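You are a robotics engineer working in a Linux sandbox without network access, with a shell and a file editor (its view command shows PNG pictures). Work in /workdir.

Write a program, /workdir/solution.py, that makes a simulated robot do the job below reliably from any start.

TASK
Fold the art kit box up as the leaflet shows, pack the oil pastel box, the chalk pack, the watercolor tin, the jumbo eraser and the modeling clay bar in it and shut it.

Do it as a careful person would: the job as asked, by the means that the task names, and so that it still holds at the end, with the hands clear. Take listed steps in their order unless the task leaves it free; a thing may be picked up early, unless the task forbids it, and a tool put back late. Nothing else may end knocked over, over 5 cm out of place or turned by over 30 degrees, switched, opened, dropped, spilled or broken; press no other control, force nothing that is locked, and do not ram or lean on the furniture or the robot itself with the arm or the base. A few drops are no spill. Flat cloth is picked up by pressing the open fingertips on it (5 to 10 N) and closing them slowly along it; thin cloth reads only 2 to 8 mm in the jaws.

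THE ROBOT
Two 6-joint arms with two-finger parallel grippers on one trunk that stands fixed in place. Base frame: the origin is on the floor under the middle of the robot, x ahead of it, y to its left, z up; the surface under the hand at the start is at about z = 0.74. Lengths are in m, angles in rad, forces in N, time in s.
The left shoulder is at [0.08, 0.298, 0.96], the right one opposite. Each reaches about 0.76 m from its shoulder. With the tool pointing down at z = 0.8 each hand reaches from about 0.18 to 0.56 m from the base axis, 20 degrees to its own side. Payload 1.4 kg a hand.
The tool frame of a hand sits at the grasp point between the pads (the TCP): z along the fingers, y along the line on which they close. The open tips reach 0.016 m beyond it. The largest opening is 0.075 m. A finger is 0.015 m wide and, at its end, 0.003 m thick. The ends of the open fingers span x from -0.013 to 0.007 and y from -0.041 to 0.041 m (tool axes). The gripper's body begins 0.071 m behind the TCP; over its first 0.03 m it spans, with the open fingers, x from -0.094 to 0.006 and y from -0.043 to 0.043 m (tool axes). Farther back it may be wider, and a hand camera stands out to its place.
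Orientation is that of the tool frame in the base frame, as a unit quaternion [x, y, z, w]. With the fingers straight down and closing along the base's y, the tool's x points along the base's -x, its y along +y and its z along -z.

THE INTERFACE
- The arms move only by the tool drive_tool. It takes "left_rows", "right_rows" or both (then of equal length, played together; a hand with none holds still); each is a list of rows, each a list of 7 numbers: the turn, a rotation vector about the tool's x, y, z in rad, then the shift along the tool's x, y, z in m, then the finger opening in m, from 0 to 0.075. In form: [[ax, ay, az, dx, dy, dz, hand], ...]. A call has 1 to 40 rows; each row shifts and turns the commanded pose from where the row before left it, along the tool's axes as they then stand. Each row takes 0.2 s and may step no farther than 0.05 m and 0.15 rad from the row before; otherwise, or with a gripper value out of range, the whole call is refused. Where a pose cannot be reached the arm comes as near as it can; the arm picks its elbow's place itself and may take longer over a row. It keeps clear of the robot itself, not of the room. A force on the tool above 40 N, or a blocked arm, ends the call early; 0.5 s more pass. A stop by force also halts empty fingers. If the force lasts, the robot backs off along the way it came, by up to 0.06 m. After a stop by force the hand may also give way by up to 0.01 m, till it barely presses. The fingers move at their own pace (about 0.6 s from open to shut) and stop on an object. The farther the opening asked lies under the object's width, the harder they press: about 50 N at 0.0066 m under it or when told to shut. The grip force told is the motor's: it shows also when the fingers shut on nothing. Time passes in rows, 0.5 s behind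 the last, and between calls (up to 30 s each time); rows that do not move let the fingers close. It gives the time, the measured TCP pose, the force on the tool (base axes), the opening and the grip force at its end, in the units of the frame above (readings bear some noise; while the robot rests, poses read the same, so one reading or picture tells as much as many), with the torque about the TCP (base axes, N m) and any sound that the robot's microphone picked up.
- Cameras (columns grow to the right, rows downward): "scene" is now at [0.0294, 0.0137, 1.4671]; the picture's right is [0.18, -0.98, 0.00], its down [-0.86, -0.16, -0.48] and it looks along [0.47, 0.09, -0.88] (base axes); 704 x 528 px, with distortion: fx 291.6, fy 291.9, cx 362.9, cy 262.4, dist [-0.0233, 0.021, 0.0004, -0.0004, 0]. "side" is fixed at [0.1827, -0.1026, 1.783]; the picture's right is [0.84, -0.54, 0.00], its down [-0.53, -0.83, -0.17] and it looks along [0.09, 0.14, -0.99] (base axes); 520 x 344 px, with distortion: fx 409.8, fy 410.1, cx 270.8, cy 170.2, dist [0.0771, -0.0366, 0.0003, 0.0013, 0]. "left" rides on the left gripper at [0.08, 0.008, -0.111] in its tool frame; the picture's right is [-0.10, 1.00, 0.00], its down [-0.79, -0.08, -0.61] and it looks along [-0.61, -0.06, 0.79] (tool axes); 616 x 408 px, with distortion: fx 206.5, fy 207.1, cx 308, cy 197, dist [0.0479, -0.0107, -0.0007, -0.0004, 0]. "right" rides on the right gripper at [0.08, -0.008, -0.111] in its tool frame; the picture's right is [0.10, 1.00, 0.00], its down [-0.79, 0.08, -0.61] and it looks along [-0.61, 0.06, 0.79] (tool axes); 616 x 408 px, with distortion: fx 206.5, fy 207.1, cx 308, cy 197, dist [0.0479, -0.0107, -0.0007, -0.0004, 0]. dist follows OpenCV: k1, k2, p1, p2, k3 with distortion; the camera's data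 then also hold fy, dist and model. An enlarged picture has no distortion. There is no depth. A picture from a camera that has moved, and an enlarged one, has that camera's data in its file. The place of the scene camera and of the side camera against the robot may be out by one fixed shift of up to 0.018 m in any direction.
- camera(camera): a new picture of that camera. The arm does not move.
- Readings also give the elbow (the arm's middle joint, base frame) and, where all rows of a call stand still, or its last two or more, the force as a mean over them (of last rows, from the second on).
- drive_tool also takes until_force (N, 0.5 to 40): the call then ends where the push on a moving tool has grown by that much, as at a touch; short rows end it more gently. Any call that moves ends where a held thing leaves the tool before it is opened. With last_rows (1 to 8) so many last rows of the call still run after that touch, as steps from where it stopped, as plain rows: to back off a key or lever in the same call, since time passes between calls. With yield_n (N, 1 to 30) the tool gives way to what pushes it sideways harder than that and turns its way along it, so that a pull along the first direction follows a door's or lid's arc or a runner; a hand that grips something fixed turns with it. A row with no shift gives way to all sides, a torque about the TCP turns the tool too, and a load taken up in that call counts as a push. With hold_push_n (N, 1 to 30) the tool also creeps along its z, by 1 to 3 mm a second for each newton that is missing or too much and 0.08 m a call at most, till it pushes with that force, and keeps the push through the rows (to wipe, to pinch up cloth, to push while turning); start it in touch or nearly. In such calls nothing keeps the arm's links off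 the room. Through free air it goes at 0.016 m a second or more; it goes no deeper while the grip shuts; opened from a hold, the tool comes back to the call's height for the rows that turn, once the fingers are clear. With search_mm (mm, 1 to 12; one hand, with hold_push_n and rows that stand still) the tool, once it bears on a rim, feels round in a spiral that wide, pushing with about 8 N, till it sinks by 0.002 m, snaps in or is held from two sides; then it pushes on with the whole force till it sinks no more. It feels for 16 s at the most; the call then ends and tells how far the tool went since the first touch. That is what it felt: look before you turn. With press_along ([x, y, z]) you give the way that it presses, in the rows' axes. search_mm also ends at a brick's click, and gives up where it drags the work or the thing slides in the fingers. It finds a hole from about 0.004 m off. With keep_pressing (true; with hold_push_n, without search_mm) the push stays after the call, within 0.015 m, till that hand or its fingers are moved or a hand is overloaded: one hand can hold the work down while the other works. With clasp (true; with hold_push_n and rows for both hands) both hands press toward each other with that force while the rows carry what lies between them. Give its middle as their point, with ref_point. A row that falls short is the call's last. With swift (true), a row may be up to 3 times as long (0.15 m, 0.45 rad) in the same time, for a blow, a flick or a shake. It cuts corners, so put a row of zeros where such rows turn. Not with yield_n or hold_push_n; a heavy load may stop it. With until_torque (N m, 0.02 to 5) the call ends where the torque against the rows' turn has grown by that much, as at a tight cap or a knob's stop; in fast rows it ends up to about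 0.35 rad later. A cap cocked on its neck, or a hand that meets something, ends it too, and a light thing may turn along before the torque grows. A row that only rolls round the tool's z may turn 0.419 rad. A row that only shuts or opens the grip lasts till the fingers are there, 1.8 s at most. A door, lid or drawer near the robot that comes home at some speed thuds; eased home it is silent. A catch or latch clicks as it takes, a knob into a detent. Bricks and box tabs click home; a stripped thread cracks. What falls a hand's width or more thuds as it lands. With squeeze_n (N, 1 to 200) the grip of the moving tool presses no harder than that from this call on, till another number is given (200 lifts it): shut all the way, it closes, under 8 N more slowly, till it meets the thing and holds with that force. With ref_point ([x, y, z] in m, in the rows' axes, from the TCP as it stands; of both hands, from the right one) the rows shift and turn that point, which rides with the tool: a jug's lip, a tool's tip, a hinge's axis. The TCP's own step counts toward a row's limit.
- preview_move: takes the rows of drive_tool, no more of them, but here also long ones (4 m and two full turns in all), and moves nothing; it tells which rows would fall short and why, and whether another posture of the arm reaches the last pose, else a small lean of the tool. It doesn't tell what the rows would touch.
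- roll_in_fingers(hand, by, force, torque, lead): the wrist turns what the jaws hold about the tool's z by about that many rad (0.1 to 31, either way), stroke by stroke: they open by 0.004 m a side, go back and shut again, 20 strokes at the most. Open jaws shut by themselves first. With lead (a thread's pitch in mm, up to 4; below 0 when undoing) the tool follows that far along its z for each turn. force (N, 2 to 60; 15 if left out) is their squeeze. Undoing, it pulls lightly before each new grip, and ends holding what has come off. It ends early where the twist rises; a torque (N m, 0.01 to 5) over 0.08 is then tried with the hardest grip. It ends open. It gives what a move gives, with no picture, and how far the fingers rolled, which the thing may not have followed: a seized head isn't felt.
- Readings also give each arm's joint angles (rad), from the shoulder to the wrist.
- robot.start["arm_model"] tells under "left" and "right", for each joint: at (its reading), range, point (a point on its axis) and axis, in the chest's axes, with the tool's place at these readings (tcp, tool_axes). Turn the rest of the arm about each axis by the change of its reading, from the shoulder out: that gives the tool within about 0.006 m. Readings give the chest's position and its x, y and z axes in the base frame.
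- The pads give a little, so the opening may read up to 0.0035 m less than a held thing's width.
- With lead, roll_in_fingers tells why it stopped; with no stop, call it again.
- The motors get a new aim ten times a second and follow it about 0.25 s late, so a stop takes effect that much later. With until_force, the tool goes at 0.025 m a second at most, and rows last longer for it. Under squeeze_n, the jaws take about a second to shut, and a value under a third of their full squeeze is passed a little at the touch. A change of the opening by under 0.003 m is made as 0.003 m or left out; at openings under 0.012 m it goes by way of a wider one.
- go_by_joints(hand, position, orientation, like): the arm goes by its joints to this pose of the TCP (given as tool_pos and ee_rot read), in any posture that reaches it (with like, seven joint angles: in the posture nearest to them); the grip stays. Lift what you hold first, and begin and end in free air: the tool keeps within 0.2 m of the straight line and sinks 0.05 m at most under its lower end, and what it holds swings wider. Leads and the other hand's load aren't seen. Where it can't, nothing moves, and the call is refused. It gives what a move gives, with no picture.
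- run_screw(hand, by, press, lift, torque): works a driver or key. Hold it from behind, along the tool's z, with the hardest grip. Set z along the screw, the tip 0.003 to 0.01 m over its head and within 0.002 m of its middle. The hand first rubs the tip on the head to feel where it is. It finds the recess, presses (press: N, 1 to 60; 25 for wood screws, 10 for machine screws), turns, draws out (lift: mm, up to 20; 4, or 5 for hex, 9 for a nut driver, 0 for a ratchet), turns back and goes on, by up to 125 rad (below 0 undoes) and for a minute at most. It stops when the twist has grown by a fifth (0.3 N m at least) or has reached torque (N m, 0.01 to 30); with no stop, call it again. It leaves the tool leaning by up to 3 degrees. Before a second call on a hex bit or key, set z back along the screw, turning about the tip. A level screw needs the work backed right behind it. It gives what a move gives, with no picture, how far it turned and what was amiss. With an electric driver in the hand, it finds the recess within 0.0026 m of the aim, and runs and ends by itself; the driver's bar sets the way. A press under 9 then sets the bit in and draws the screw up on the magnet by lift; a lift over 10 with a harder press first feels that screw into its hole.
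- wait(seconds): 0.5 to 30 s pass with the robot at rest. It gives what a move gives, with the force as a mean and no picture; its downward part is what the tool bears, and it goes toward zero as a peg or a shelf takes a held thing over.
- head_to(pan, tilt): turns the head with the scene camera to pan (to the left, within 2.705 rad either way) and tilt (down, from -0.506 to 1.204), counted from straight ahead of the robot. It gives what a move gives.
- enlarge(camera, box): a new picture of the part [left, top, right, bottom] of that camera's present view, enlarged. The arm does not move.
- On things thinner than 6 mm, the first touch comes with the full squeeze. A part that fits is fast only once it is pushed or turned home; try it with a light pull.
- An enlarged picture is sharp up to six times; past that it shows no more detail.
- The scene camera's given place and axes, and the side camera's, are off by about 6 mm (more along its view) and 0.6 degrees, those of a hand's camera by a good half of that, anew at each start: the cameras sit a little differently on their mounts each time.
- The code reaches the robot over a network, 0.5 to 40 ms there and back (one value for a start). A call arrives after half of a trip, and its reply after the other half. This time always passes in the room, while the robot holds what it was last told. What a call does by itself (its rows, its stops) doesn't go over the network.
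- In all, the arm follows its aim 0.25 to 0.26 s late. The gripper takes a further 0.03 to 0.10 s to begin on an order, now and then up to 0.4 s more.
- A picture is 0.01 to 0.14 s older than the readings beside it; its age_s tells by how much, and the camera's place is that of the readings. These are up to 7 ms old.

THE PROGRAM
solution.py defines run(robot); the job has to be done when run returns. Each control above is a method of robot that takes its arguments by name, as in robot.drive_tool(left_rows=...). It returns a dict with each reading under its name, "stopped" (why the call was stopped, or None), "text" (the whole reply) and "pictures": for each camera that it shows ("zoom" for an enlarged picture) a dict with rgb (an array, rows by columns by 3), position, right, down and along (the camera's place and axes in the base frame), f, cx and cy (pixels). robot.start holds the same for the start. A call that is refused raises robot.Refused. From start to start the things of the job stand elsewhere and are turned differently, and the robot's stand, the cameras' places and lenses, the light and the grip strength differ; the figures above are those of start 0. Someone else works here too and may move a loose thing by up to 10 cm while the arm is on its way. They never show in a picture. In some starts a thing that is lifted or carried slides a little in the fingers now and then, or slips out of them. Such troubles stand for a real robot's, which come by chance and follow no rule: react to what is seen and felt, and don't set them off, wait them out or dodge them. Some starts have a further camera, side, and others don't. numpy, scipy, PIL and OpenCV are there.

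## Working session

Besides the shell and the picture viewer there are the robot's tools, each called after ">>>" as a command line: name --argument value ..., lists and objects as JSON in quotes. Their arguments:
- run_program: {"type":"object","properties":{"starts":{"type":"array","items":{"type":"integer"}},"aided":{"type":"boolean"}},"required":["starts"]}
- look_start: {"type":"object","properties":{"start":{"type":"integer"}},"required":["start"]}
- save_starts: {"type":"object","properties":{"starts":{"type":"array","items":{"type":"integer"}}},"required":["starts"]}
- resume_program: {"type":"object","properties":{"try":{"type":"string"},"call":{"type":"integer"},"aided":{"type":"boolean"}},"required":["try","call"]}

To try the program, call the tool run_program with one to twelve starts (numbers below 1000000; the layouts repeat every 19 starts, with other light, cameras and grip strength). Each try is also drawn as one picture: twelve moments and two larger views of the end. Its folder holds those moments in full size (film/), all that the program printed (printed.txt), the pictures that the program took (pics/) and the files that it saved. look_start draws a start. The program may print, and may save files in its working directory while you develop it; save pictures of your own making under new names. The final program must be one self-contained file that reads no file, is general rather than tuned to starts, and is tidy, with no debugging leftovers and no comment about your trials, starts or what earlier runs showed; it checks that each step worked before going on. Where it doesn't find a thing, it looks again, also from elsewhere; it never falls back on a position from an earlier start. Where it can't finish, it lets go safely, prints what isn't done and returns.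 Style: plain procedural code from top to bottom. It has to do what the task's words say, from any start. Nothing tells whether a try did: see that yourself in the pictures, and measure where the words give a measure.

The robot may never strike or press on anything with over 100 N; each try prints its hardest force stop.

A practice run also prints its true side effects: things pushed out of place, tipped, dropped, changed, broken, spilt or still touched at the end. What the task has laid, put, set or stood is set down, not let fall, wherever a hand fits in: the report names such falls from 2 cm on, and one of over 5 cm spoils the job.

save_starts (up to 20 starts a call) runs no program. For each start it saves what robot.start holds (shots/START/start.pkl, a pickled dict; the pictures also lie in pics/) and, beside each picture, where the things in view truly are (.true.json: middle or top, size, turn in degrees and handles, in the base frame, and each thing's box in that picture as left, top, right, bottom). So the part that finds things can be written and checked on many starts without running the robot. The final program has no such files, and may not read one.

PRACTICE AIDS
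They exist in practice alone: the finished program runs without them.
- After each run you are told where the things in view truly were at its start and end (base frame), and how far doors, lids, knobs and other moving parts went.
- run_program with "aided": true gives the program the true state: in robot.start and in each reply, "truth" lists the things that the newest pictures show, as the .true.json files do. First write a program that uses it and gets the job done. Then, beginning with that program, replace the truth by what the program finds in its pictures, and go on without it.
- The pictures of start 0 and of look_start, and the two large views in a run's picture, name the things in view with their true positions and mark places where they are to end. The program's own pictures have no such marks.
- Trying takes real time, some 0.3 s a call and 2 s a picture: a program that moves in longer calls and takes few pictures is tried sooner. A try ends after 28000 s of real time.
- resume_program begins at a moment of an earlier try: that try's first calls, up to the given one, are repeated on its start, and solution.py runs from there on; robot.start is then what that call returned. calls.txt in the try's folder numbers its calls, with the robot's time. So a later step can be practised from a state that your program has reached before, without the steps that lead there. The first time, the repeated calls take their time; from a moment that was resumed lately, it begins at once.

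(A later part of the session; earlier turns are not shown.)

```bash
cd /workdir && cat src/a_arm.py src/c_move.py
```

```text
import re
from contextlib import suppress

import cv2
import numpy as np
from scipy.ndimage import gaussian_filter, map_coordinates, maximum_filter
from scipy.spatial import cKDTree
from scipy.spatial.distance import cdist
from scipy.spatial.transform import Rotation

# ---------------------------------------------------------------- the arms

HANDS = ('left', 'right')
OTHER = {'left': 'right', 'right': 'left'}
SIGN = {'left': np.array([-1, 1, 1, 1, -1, -1.]), 'right': np.ones(6)}
ROOT = {'left': np.array([0.06, 0.3, 0.96]), 'right': np.array([0.06, -0.3, 0.96])}
LOW = np.array([-2.583, -1.536, 0.035, -1.536, 0.035, -2.059])
HIGH = np.array([3.019, 2.059, 3.054, 1.536, 3.107, 2.059])
WRIST_TO_TCP = np.array([0.044, 0, 0.1663])
STIFFNESS = np.array([80, 80, 80, 10, 10.5, 10])            # of the joints' drives, N m / rad
FLEX = np.radians([0.05, 0.05, 0.06, 0.4, 0.4, 0.4])        # give beyond the encoders, rad / N m
SAG = np.radians([0, 0.1, 0.1, 0.5, 0, 0])                  # the same under the arm's own weight
LAG = np.radians([0.32, 0.8, 0.55, 0.45, 0.45, 0.42])       # by which friction holds a joint back
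TIP = np.array([0.001, 0, 0.016])                           # end of the shut fingers, tool axes
TABLE, LEAFLET_WIDTH = 0.74, 0.43
U, V, Z = np.eye(3)

# Balls that fill an arm: link (0 tool, 1 wrist, 2 forearm, 3 upper arm), middle and radius in mm, and
# 1 if there is a mirrored twin, 2 if both ride on the fingers.
BALLS = np.array([
    (0, 4, 4, 14, 5, 2), (0, 3, 2, -15, 6, 2), (0, 6, 6, -35, 9, 2), (0, -33, -1, -32, 11, 2),
    (0, -55, 1, -43, 10, 2), (0, -77, 4, -54, 8, 2), (0, -68, 47, -70, 8, 1), (0, -22, 48, -69, 7, 1),
    (0, -99, 7, -65, 6, 2), (0, 8, 19, -59, 5, 2), (0, -91, 44, -70, 7, 1), (0, -45, 51, -70, 10, 1),
    (0, 0, 46, -67, 5, 1), (0, -44, 0, -100, 26, 0), (0, -46, 0, -159, 36, 0), (0, 92, 0, -122, 17, 0),
    (0, 52, 0, -113, 15, 0), (1, -2, 0, 14, 53, 0), (1, 14, 0, 68, 29, 0), (1, -74, 0, 85, 30, 0),
    (1, -68, 0, 53, 36, 0), (1, -84, 19, 79, 18, 1), (1, -40, 17, 99, 18, 1), (1, -39, 14, 23, 22, 1),
    (2, -68, 18, 228, 35, 1), (2, -58, 0, 180, 40, 0), (2, -60, 0, 120, 37, 0), (2, -58, 0, 60, 40, 0),
    (2, -40, 0, 5, 48, 0), (2, -2, 0, 6, 70, 0), (3, 0, 0, 170, 62, 0), (3, 0, 0, 110, 58, 0),
    (3, 0, 0, 55, 55, 0), (3, 0, 0, 0, 55, 0)], float)
MIRROR = np.r_[np.ones(len(BALLS)), -np.ones((BALLS[:, 5] > 0).sum())]
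BALLS = np.r_[BALLS, BALLS[BALLS[:, 5] > 0]]
RADII = BALLS[:, 4] / 1000


def turn(axis, angle):
    """Rotation matrices about a coordinate axis (0, 1 or 2)."""
    c, s = np.cos(angle), np.sin(angle)
    i, j = (axis + 1) % 3, (axis + 2) % 3
    R = np.zeros(np.shape(angle) + (3, 3))
    R[..., axis, axis] = 1
    R[..., i, i] = R[..., j, j] = c
    R[..., i, j], R[..., j, i] = -s, s
    return R


def pose(R, p):
    T = np.zeros(np.broadcast_shapes(np.shape(R)[:-2], np.shape(p)[:-1]) + (4, 4))
    T[..., :3, :3], T[..., :3, 3], T[..., 3, 3] = R, p, 1
    return T


def carry(T, p):
    """Points p, given in the frame T, in the frame that T is given in."""
    return (T[..., :3, :3] @ np.asarray(p, float)[..., None])[..., 0] + T[..., :3, 3]


def unit(v):
    return np.asarray(v, float) / np.linalg.norm(v, axis=-1, keepdims=True)


def swing(degrees, start, toward=Z):
    """The direction `start`, turned by so many degrees toward another, square to it."""
    a = np.radians(degrees)
    return np.cos(a) * np.asarray(start, float) + np.sin(a) * np.asarray(toward, float)


def heading(degrees):
    return swing(degrees, U, V)


def axes(z, x):
    """Tool axes with the fingers along z and x as near to the given one as can be."""
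    z = unit(z)
    y = unit(np.cross(z, x))
    return np.stack([np.cross(y, z), y, np.broadcast_to(z, y.shape)], -1)


def chain(hand, q):
    """For joint angles q: a point on each joint's axis, the axes, and the tool's pose."""
    a = q * SIGN[hand]
    R1 = turn(2, a[..., 0])
    R2 = R1 @ turn(1, a[..., 1])
    R3 = R2 @ turn(1, a[..., 2])
    R4 = R3 @ turn(1, a[..., 3])
    R5 = R4 @ turn(0, SIGN[hand][4] * (q[..., 4] - np.pi / 2))
    R6 = R5 @ turn(2, a[..., 5])
    shoulder = ROOT[hand] + R1 @ [0.02, 0, 0]
    elbow = shoulder + R2 @ [0, 0, 0.264]
    bend = elbow + R3 @ [-0.06, 0, 0.245]
    wrist = bend + R4 @ [0, 0, 0.074]
    points = np.stack([ROOT[hand] + 0 * wrist, shoulder, elbow, bend, wrist, wrist], -2)
    lines = np.stack([R1[..., 2], R1[..., 1], R1[..., 1], R1[..., 1], R4[..., 0], R5[..., 2]], -2)
    return points, lines * SIGN[hand][:, None], pose(R6, wrist + R6 @ WRIST_TO_TCP)


def tool_at(hand, q):
    return chain(hand, q)[2]


def joints_for(hand, T):
    """Joint angles, elbow up, for tool poses T; the arm is straight where it cannot reach."""
    R = T[..., :3, :3]
    w = T[..., :3, 3] - R @ WRIST_TO_TCP - ROOT[hand]
    yaw = np.arctan2(w[..., 1], w[..., 0])
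    M = turn(2, -yaw) @ R
    pitch = np.arctan2(M[..., 0, 2], M[..., 2, 2]) % (2 * np.pi)
    r = np.hypot(w[..., 0], w[..., 1]) - 0.02 - 0.074 * np.sin(pitch)
    z = w[..., 2] - 0.074 * np.cos(pitch)
    upper, fore = 0.264, np.hypot(0.245, 0.06)
    b = np.arccos(np.clip((r * r + z * z - upper ** 2 - fore ** 2) / (2 * upper * fore), -1, 1))
    q2 = np.arctan2(r, z) - np.arctan2(fore * np.sin(b), upper + fore * np.cos(b))
    q3 = b + np.arctan2(0.06, 0.245)
    q = np.stack([yaw, q2, q3, pitch - q2 - q3, -np.arcsin(np.clip(M[..., 1, 2], -1, 1)),
                  np.arctan2(M[..., 1, 0], M[..., 1, 1])], -1)
    return q * SIGN[hand] + [0, 0, 0, 0, np.pi / 2, 0]


def margin(q):
    """How far (rad) the joints are from their limits and from a straight arm."""
    return np.minimum(np.minimum(q - LOW, HIGH - q).min(-1), (q[..., 2] - 0.39) / 2)


def weight_torques(hand, q):
    points, lines, T = chain(hand, q)
    middles = np.stack([(points[..., k, :] + points[..., k + 1, :]) / 2 for k in (1, 2, 3, 4)]
                       + [carry(T, [-0.044, 0, -0.09])], -2)
    masses = np.array([1.24, 0.85, 0.46, 0.35, 0.65]) * (np.arange(6)[:, None] <= np.arange(1, 6))
    moments = np.cross(middles[..., None, :, :] - points[..., None, :], -9.81 * Z)
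    return np.einsum('jk,...jki,...ji->...j', masses, moments, lines)


def push_torques(hand, q, at, load):
    """Joint torques for a force at the tool point `at` and a moment (six numbers)."""
    points, lines, T = chain(hand, q)
    arms = np.cross(lines, carry(T, at)[..., None, :] - points)
    return (np.concatenate([arms, lines], -1) * load[..., None, :]).sum(-1)


def balls(hand, q, opening):
    """Middles of the balls that fill the arm."""
    points, _, T = chain(hand, q)
    R1, pitch = turn(2, SIGN[hand][0] * q[..., 0]), np.cumsum(q[..., 1:4], -1)
    links = np.stack([T] + [pose(R1 @ turn(1, pitch[..., k - 1]), points[..., k, :]) for k in (3, 2, 1)], -3)
    c = np.broadcast_to(BALLS[:, 1:4] / 1000, q.shape[:-1] + (len(BALLS), 3)).copy()
    c[..., 1] = (c[..., 1] + (BALLS[:, 5] == 2) * np.asarray(opening)[..., None] / 2) * MIRROR
    return carry(links[..., BALLS[:, 0].astype(int), :, :], c)


def trunk_gap(c):
    """Room between an arm's balls and the robot's own stand, and between its hand and its upper arm."""
    dx, dz = c[..., 0] - 0.172, c[..., 2] - 0.872
    stand = np.where((dx > 0) & (dz > 0), np.hypot(dx, dz), np.maximum(dx, dz))
    hand, upper = BALLS[:, 0] < 2, BALLS[:, 0] == 3
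    folded = np.linalg.norm(c[..., hand, None, :] - c[..., None, upper, :], axis=-1).min(-1) - 0.04
    return np.minimum((stand - RADII)[..., ~upper].min(-1), (folded - RADII[hand]).min(-1))


def arm_gap(a, b):
    """Room between each arm posture in a and the other arm's posture b."""
    d = cdist(b, a.reshape(-1, 3)) - RADII[:, None]
    return (d.min(0).reshape(len(a), -1) - RADII).min(1) + 0.008


# ---------------------------------------------------------------- moving
# A stop on a hand's way is a dict: the tool's true pose T, the opening w, and the force f that
# the tool point `at` is to exert there. The soft joints are told so much beyond it as that takes.

class Trouble(Exception):
    """A step did not go as it should."""


class NoPosture(Trouble):
    """The arms cannot get there."""


S = {}      # what is known: the robot, its last readings and commands, the box, the calibration


def stop(point, R, w=0, force=(0, 0, 0), finger=0, other=(0, 0, 0)):
    """The fingertip at a point (box frame); finger: +1 or -1 for the pad of one finger, 0 for the middle.
    `other` is the force that the other finger exerts."""
    at = TIP + finger * w / 2000 * V
    T = pose(R, np.asarray(point, float) / 1000 - R @ at)
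    load = np.array([np.add(force, other), np.cross(-finger * w / 1000 * R[:, 1], other)])
    return dict(T=S['box'] @ T, w=w / 1000, f=(load @ S['box'][:3, :3].T).ravel(), at=at)


def stacked(path):
    return {k: np.array([p[k] for p in path]) for k in ('T', 'w', 'f', 'at')}


def joint_error(hand, q):
    """By how much the joints truly stand beyond their readings."""
    return S['offset'][hand] + S['sag'][hand] * weight_torques(hand, q)


def joints_told(hand, p):
    q = joints_for(hand, p['T'])
    return q - joint_error(hand, q) + push_torques(hand, q, p['at'], p['f']) * (1 / STIFFNESS + FLEX)


def read_pose(hand):
    r = S['reading']
    return pose(Rotation.from_quat(r[hand + '_ee_rot']).as_matrix(), r[hand + '_tool_pos'])


def joints_under_load(hand):
    """The joints' readings, less what they give under the push of the tool."""
    q = joints_for(hand, read_pose(hand))
    return q - FLEX * STIFFNESS * (joints_for(hand, S['told'][hand]) - q - LAG * S['slip'][hand])


def true_pose(hand):
    q = joints_under_load(hand)
    return tool_at(hand, q + joint_error(hand, q))


def in_box(points):
    return carry(np.linalg.inv(S['box']), points) * 1000


def in_room(points):
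    return carry(S['box'], np.asarray(points, float) / 1000)


def fingertip(hand):
    return in_box(carry(true_pose(hand), S['aim'][hand]['at']))


def start_from_reading(hand):
    S['told'][hand] = read_pose(hand)
    S['slip'][hand] = np.zeros(6)
    w = S['aim'][hand]['w'] if hand in S['aim'] else min(S['reading'][hand + '_gripper_width'], 0.075)
    S['aim'][hand] = dict(T=true_pose(hand), w=w, f=np.zeros(6), at=TIP)


def call(name, **arguments):
    try:
        reply = getattr(S['robot'], name)(**arguments)
    except S['robot'].Refused as refusal:
        raise Trouble(f'{name} was refused: {refusal}')
    if 'left_tool_pos' in reply:
        S['reading'] = reply
    return reply


def distance(A, B):
    return np.linalg.norm(A[:3, 3] - B[:3, 3]), Rotation.from_matrix(A[:3, :3].T @ B[:3, :3]).magnitude()


def between(A, B, t):
    spin = Rotation.from_matrix(A[:3, :3].T @ B[:3, :3]).as_rotvec()
    return pose(A[:3, :3] @ Rotation.from_rotvec(t * spin).as_matrix(), A[:3, 3] + t * (B[:3, 3] - A[:3, 3]))


def blend(a, b, t):
    p = {k: a[k] + (b[k] - a[k]) * t for k in ('w', 'f', 'at')}
    p['T'] = between(a['T'], b['T'], t)
    p['T'][:3, 3] += (1 - t) * carry(a['T'], a['at']) + t * carry(b['T'], b['at']) - carry(p['T'], p['at'])
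    return p


def rows_for(poses, openings, start):
    steps = np.linalg.inv(np.array([start] + poses[:-1])) @ np.array(poses)
    spins = Rotation.from_matrix(steps[:, :3, :3]).as_rotvec()
    return np.c_[spins, steps[:, :3, 3], np.clip(openings, 0, 0.075)].tolist()


def play(states, holding, options):
    """Drive through these states (hand -> told pose, aim, friction) in rows of the allowed size."""
    rows, before = [], S['told']
    for state in states:
        splits = int(max(max(np.array(distance(before[h], state[h][0])) / [0.0495, 0.149]) for h in state)) + 1
        rows += [{h: (between(before[h], told, k / splits), aim, slip) for h, (told, aim, slip) in state.items()}
                 for k in range(1, splits + 1)]
        before = {h: state[h][0] for h in state}
    for first in range(0, len(rows), 40):
        part = rows[first:first + 40]
        arguments = {h + '_rows': rows_for([row[h][0] for row in part], [row[h][1]['w'] for row in part],
                                           S['told'][h]) for h in part[0]}
        reply = call('drive_tool', **arguments, **options)
        stopped = reply['stopped']
        S['adrift'] |= bool(stopped) or 'out of reach' in reply['text']
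        done = re.search(r'row (\d+)', stopped or '')
        done = min(int(done[1]), len(part)) if done else len(part)
        for h in part[0]:
            S['told'][h], S['aim'][h], S['slip'][h] = part[done - 1][h]
        if stopped:
            idle = {h: (S['told'][h], S['aim'][h], S['slip'][h]) for h in HANDS}
            for h in HANDS:
                start_from_reading(h)
            if holding or 'left the tool' not in stopped:
                raise Trouble(stopped)
            return play([idle | row for row in rows[first + done:]] or [idle], holding, options)


def go(paths, step=30, rest=0, holding=False, **options):
    """Play the hands' paths (hand -> list of stops) together, so many mm a row at most."""
    aim, slip = ({h: S[k][h] for h in paths} for k in ('aim', 'slip'))
    states = []
    for i in range(max(len(path) for path in paths.values())):
        begin, end = dict(aim), {h: path[min(i, len(path) - 1)] for h, path in paths.items()}
        parts = max(np.ceil(max(np.array([*distance(begin[h]['T'], end[h]['T']),
                                          np.linalg.norm(begin[h]['f'] - end[h]['f'])])
                                / [step / 1000, 0.125, 3])) for h in paths)
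        for t in np.arange(1, max(parts, 1) + 1) / max(parts, 1):
            states.append({})
            for h in paths:
                p = blend(begin[h], end[h], t)
                moved = joints_for(h, p['T']) - joints_for(h, aim[h]['T'])
                aim[h], slip[h] = p, np.clip(slip[h] + moved / 0.002, -1, 1)
                q = joints_told(h, p) + LAG * slip[h]
                if min(margin(q), margin(joints_for(h, p['T']))) < 0.005:
                    raise Trouble(f'the {h} hand cannot reach')
                states[-1][h] = tool_at(h, q), p, slip[h]
    play(states + states[-1:] * rest, holding, options)


def move(hand, *path, **options):
    go({hand: path}, **options)


def rehearse(*parts):
    """Make sure that the arms can play these parts (hand -> stops), one after the other, from where they are."""
    states = [{h: (S['told'][h], S['aim'][h]['w']) for h in HANDS}]
    for paths in parts:
        for i in range(max(len(path) for path in paths.values())):
            stops = {h: path[min(i, len(path) - 1)] for h, path in paths.items()}
            state = states[-1] | {h: (tool_at(h, joints_told(h, p)), p['w']) for h, p in stops.items()}
            states += [state] * any(not np.allclose(state[h][0], states[-1][h][0]) for h in HANDS)
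    states = [states[k] for k in np.linspace(0, len(states) - 1, min(len(states), 40)).astype(int)]
    rows = {h + '_rows': rows_for(*map(list, zip(*[state[h] for state in states])), S['told'][h]) for h in HANDS}
    answer = call('preview_move', **rows)['text']
    if 'fall short' in answer:
        raise Trouble('no way for the arms: ' + answer[:200])


def raised(p, mm, w=None):
    """The same stop, higher and with no push."""
    return dict(p, T=pose(np.eye(3), mm / 1000 * Z) @ p['T'], f=np.zeros(6), w=p['w'] if w is None else w / 1000)


def parked(hand):
    """Out of the scene camera's way, with the hand's camera on the box."""
    s = 1 if hand == 'left' else -1
    R = axes([0.3, -0.22 * s, -0.8], heading(180 - 30 * s))
    return dict(T=pose(R, [0.33, 0.4 * s - 0.1, TABLE + 0.28]), w=0, f=np.zeros(6), at=TIP)


def aloft(hand, p, height):
    """The stop raised to this height at least, as near to that as the joints allow."""
    p = raised(p, 1000 * max(height - carry(p['T'], TIP)[2], 0))
    q = np.clip(joints_for(hand, p['T']), LOW + [0.1, 0.1, 0.5, 0.1, 0.1, 0.05], HIGH - [0.1, 0.1, 0.1, 0.1, 0.1, 0.05])
    return dict(p, T=tool_at(hand, q))


def flight(hand, start, goal, height, count):
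    """Up to a safe height, across by the joints, and down to the goal."""
    up, over = aloft(hand, start, height), aloft(hand, goal, height)
    q = np.linspace(joints_for(hand, up['T']), joints_for(hand, over['T']), count + 1)[1:]
    return [up] + [aloft(hand, dict(over, T=T), height) for T in tool_at(hand, q)] + [goal]


def least_gap(starts, paths):
    """Least room between the arms while they play these paths together."""
    count, c = max(len(path) for path in paths.values()), {}
    for h in HANDS:
        path = [starts[h]] + paths.get(h, [])
        p = stacked(path + path[-1:] * (count + 1 - len(path)))
        q = joints_told(h, p)
        c[h] = balls(h, np.linspace(q[:-1], q[1:], 4)[1:], np.maximum(p['w'][:-1], p['w'][1:]))
    apart = np.linalg.norm(c['left'][..., None, :] - c['right'][..., None, :, :], axis=-1)
    return (apart - RADII - RADII[:, None]).min() + 0.008


def travel(goals):
    """Take hands (hand -> stop) through free air: together if there is room, else one after the other."""
    height = in_room([0, 0, max(120, 45 + max(carry(frame, PANEL_POINTS[name])[:, 2].max()
                                              for name, frame in panel_frames(S['angles']).items()))])[2]
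    orders = [[goals]]
    for h in goals:
        mine, others = {h: goals[h]}, {k: goals[k] for k in goals if k != h}
        orders += [[mine, others], [{h: parked(h)}, others, mine]]
    rated = []
    for order in orders:
        now, legs, gap = dict(S['aim']), [], 1
        for leg in filter(None, order):
            turns = max(np.abs(joints_for(h, now[h]['T']) - joints_for(h, leg[h]['T'])).max() for h in leg)
            legs.append({h: flight(h, now[h], leg[h], height, int(turns / 0.1) + 1) for h in leg})
            gap = min(gap, least_gap(now, legs[-1]))
            now.update(leg)
        rated.append((min(gap, 0.02) - 0.001 * len(legs), legs))
    for paths in max(rated, key=lambda way: way[0])[1]:
        rehearse(paths)
        go(paths, step=45)


def park_by_joints(hand):
    """This also tells the arm anew where it is to be; after a stop, that is only roughly known."""
    q = joints_told(hand, parked(hand))
    T = tool_at(hand, q)
    call('go_by_joints', hand=hand, position=T[:3, 3].tolist(), orientation=Rotation.from_matrix(T[:3, :3]).as_quat().tolist(),
         like=np.insert(q, 2, 0).tolist())
    S['told'][hand], S['aim'][hand] = T, dict(parked(hand), w=S['aim'][hand]['w'])


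def park():
    """Take both hands to their parking places; where the way is barred, straight up and then by the joints."""
    try:
        travel({h: parked(h) for h in HANDS})
    except Trouble:
        S['adrift'] = True
    waiting = list(HANDS) * S['adrift']
    for hand in waiting * 2:
        if hand in waiting:
            with suppress(Trouble):
                here = read_pose(hand)
                if here[2, 3] < TABLE + 0.2:
                    lift = min(TABLE + 0.2 - here[2, 3], 0.15) * here[2, :3]
                    call('drive_tool', **{hand + '_rows': [[0, 0, 0, *lift / 6, S['aim'][hand]['w']]] * 6})
                    start_from_reading(hand)
                park_by_joints(hand)
                waiting.remove(hand)
    if waiting:
        raise Trouble('the hands cannot get clear')
    S['adrift'] = False


def let_go():
    """Take the push off each hand that is down, open it a little and draw it back."""
    for hand in HANDS:
        loose = raised(S['aim'][hand], 0, max(1000 * S['aim'][hand]['w'], S['reading'][hand + '_gripper_width'] * 1000 + 8))
        loose['w'] = min(loose['w'], 0.075)
        if distance(loose['T'], parked(hand)['T'])[0] > 0.03:
            for away in (raised(dict(loose, T=loose['T'] @ pose(np.eye(3), -0.045 * Z)), 10), raised(loose, 30)):
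                with suppress(Trouble):
                    move(hand, loose, loose, away, step=15, squeeze_n=200)
                    break


# ---------------------------------------------------------------- choosing postures

def whim(*shape):
    """Added to the costs of ways and places, so that after a failure another one is tried."""
    return S['failures'] * S['dice'].random(shape)


def leaflet_gap(points):
    """How far these points lie in front of the leaflet, which leans back from its foot, or beside it."""
    x, y, z = np.moveaxis(carry(np.linalg.inv(S['leaflet']), points), -1, 0)
    return np.maximum(0.4 * z - x, np.abs(y) - LEAFLET_WIDTH / 2 - 0.01)


def room_around(c):
    """Room between an arm's balls and the stand or the leaflet."""
    return np.minimum(trunk_gap(c), (leaflet_gap(c) - RADII).min(-1) + 0.01)


def box_cloud(*states, names=PANELS):
    """These panels where they stand off the table, in each set of crease angles, for distance queries."""
    points = [carry(frame, PANEL_POINTS[name]) for angles in states
              for name, frame in panel_frames(angles).items() if name in names]
    points = np.concatenate(points)
    return cKDTree(in_room(np.r_[points[points[:, 2] > 8], [[0, 0, 2000]]]))


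def overreach(hand, q):
    """How far the tool is told to go (q[1:]) beyond where it is (q[0]); by too much, the arm counts as blocked."""
    places = tool_at(hand, q)[..., :3, 3]
    return np.linalg.norm(places[1:] - places[0], axis=-1).max(0)


def holds(hand, spots, force, cloud):
    """Ways to press the shut fingers on one of these spots (u, v, z, cost), the best first."""
    tilts = [-Z] + [swing(t, -Z, heading(a)) for t in (8, 16, 24, 32, 40) for a in range(0, 360, 30)]
    R = np.array([axes(z, heading(a)) for z in tilts for a in range(0, 360, 20)])
    R, spot = np.tile(R, (len(spots), 1, 1)), np.repeat(np.array(spots, float), len(R), 0)
    p = dict(T=S['box'] @ pose(R, spot[:, :3] / 1000 - R @ TIP), f=np.r_[S['box'][:3, :3] @ force, 0, 0, 0], at=TIP)
    q = np.array([joints_for(hand, p['T']), joints_told(hand, p), joints_told(hand, dict(p, f=p['f'] * np.r_[Z, Z]))])
    room, beyond = margin(q).min(0), overreach(hand, q)
    cost = spot[:, 3] + 10 * beyond + 5 * np.maximum(0.25 - room, 0) + whim(len(room)) / 3
    good = np.flatnonzero((room > 0.1) & (beyond < 0.1))
    good = good[np.argsort(cost[good])]
    c = balls(hand, q[:2, good], 0)
    over_table = (c[0, :, :, 2] - RADII)[:, BALLS[:, 3] != 14].min(1) - S['box'][2, 3]
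    off_box = (cloud.query(c[0], distance_upper_bound=0.1)[0] - RADII).min(1)
    free = (np.minimum(room_around(c[0]), trunk_gap(c[1])) > 0.016) & (over_table > 0.015) & (off_box > 0.012)
    return dict(R=R[good[free]], spot=spot[good[free], :3], cost=cost[good[free]], balls=c[:, free])


def reachable(ways):
    """Those of the ways (cost, hand, stops by stage) that the arm can go, the best first, with the arm's balls."""
    rated = []
    for cost, hand, stops in ways:
        p = stacked([p for stage in stops.values() for p in stage])
        q = np.array([joints_for(hand, p['T']), joints_told(hand, p)])
        room = margin(q).min()
        if room > 0.03:
            c = balls(hand, q, p['w'])
            gap = min(room_around(c[0]).min(), trunk_gap(c[1]).min())
            cost += 10 * max(0.15 - room, 0) + 100 * max(0.015 - gap, 0) + 80 * max(overreach(hand, q).max() - 0.095, 0)
            rated += [(cost + whim(), hand, stops, c)] * int(gap > 0.005)
    if not rated:
        raise NoPosture('no posture found')
    return sorted(rated, key=lambda way: way[0])


def choose(ways, spots, force, cloud, in_line):
    """Of these ways the best one, with a hold of the other hand that keeps clear and, if asked, is in line with its push."""
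    best, options = (1e3,), {}
    for cost, hand, stops, c in reachable(ways)[:40]:
        if hand not in options:
            options[hand] = holds(OTHER[hand], spots, force, cloud)
        hold, push = options[hand], stops['push'][-1]
        aside = np.abs((hold['spot'] - in_box(carry(push['T'], push['at']))) @ unit(np.cross(Z, force))) if in_line else 0
        costs = cost + hold['cost'] + (aside / 35) ** 2 + 1e3 * (aside > 36)
        unlike = np.unique(c[1, :, 0].round(3), axis=0, return_index=True)[1]
        for part in np.array_split(np.argsort(costs)[:3000], 6):
            total = costs[part]
            for i, told in grid(sorted(unlike, key=lambda i: i * 0.618 % 1), [0, 1]):
                part, total = part[total < best[0]], total[total < best[0]]
                if len(part):
                    gap = arm_gap(hold['balls'][told, part], c[told, i])
                    total = np.maximum(total, costs[part] + 100 * np.maximum(0.022 - gap, 0) + 1e3 * (gap < 0.01))
            if len(part) and total.min() < best[0]:
                k = part[total.argmin()]
                best = (total.min(), hand, stops, hold['spot'][k], hold['R'][k])
    if len(best) == 1:
        raise NoPosture('no posture found')
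    return best
```

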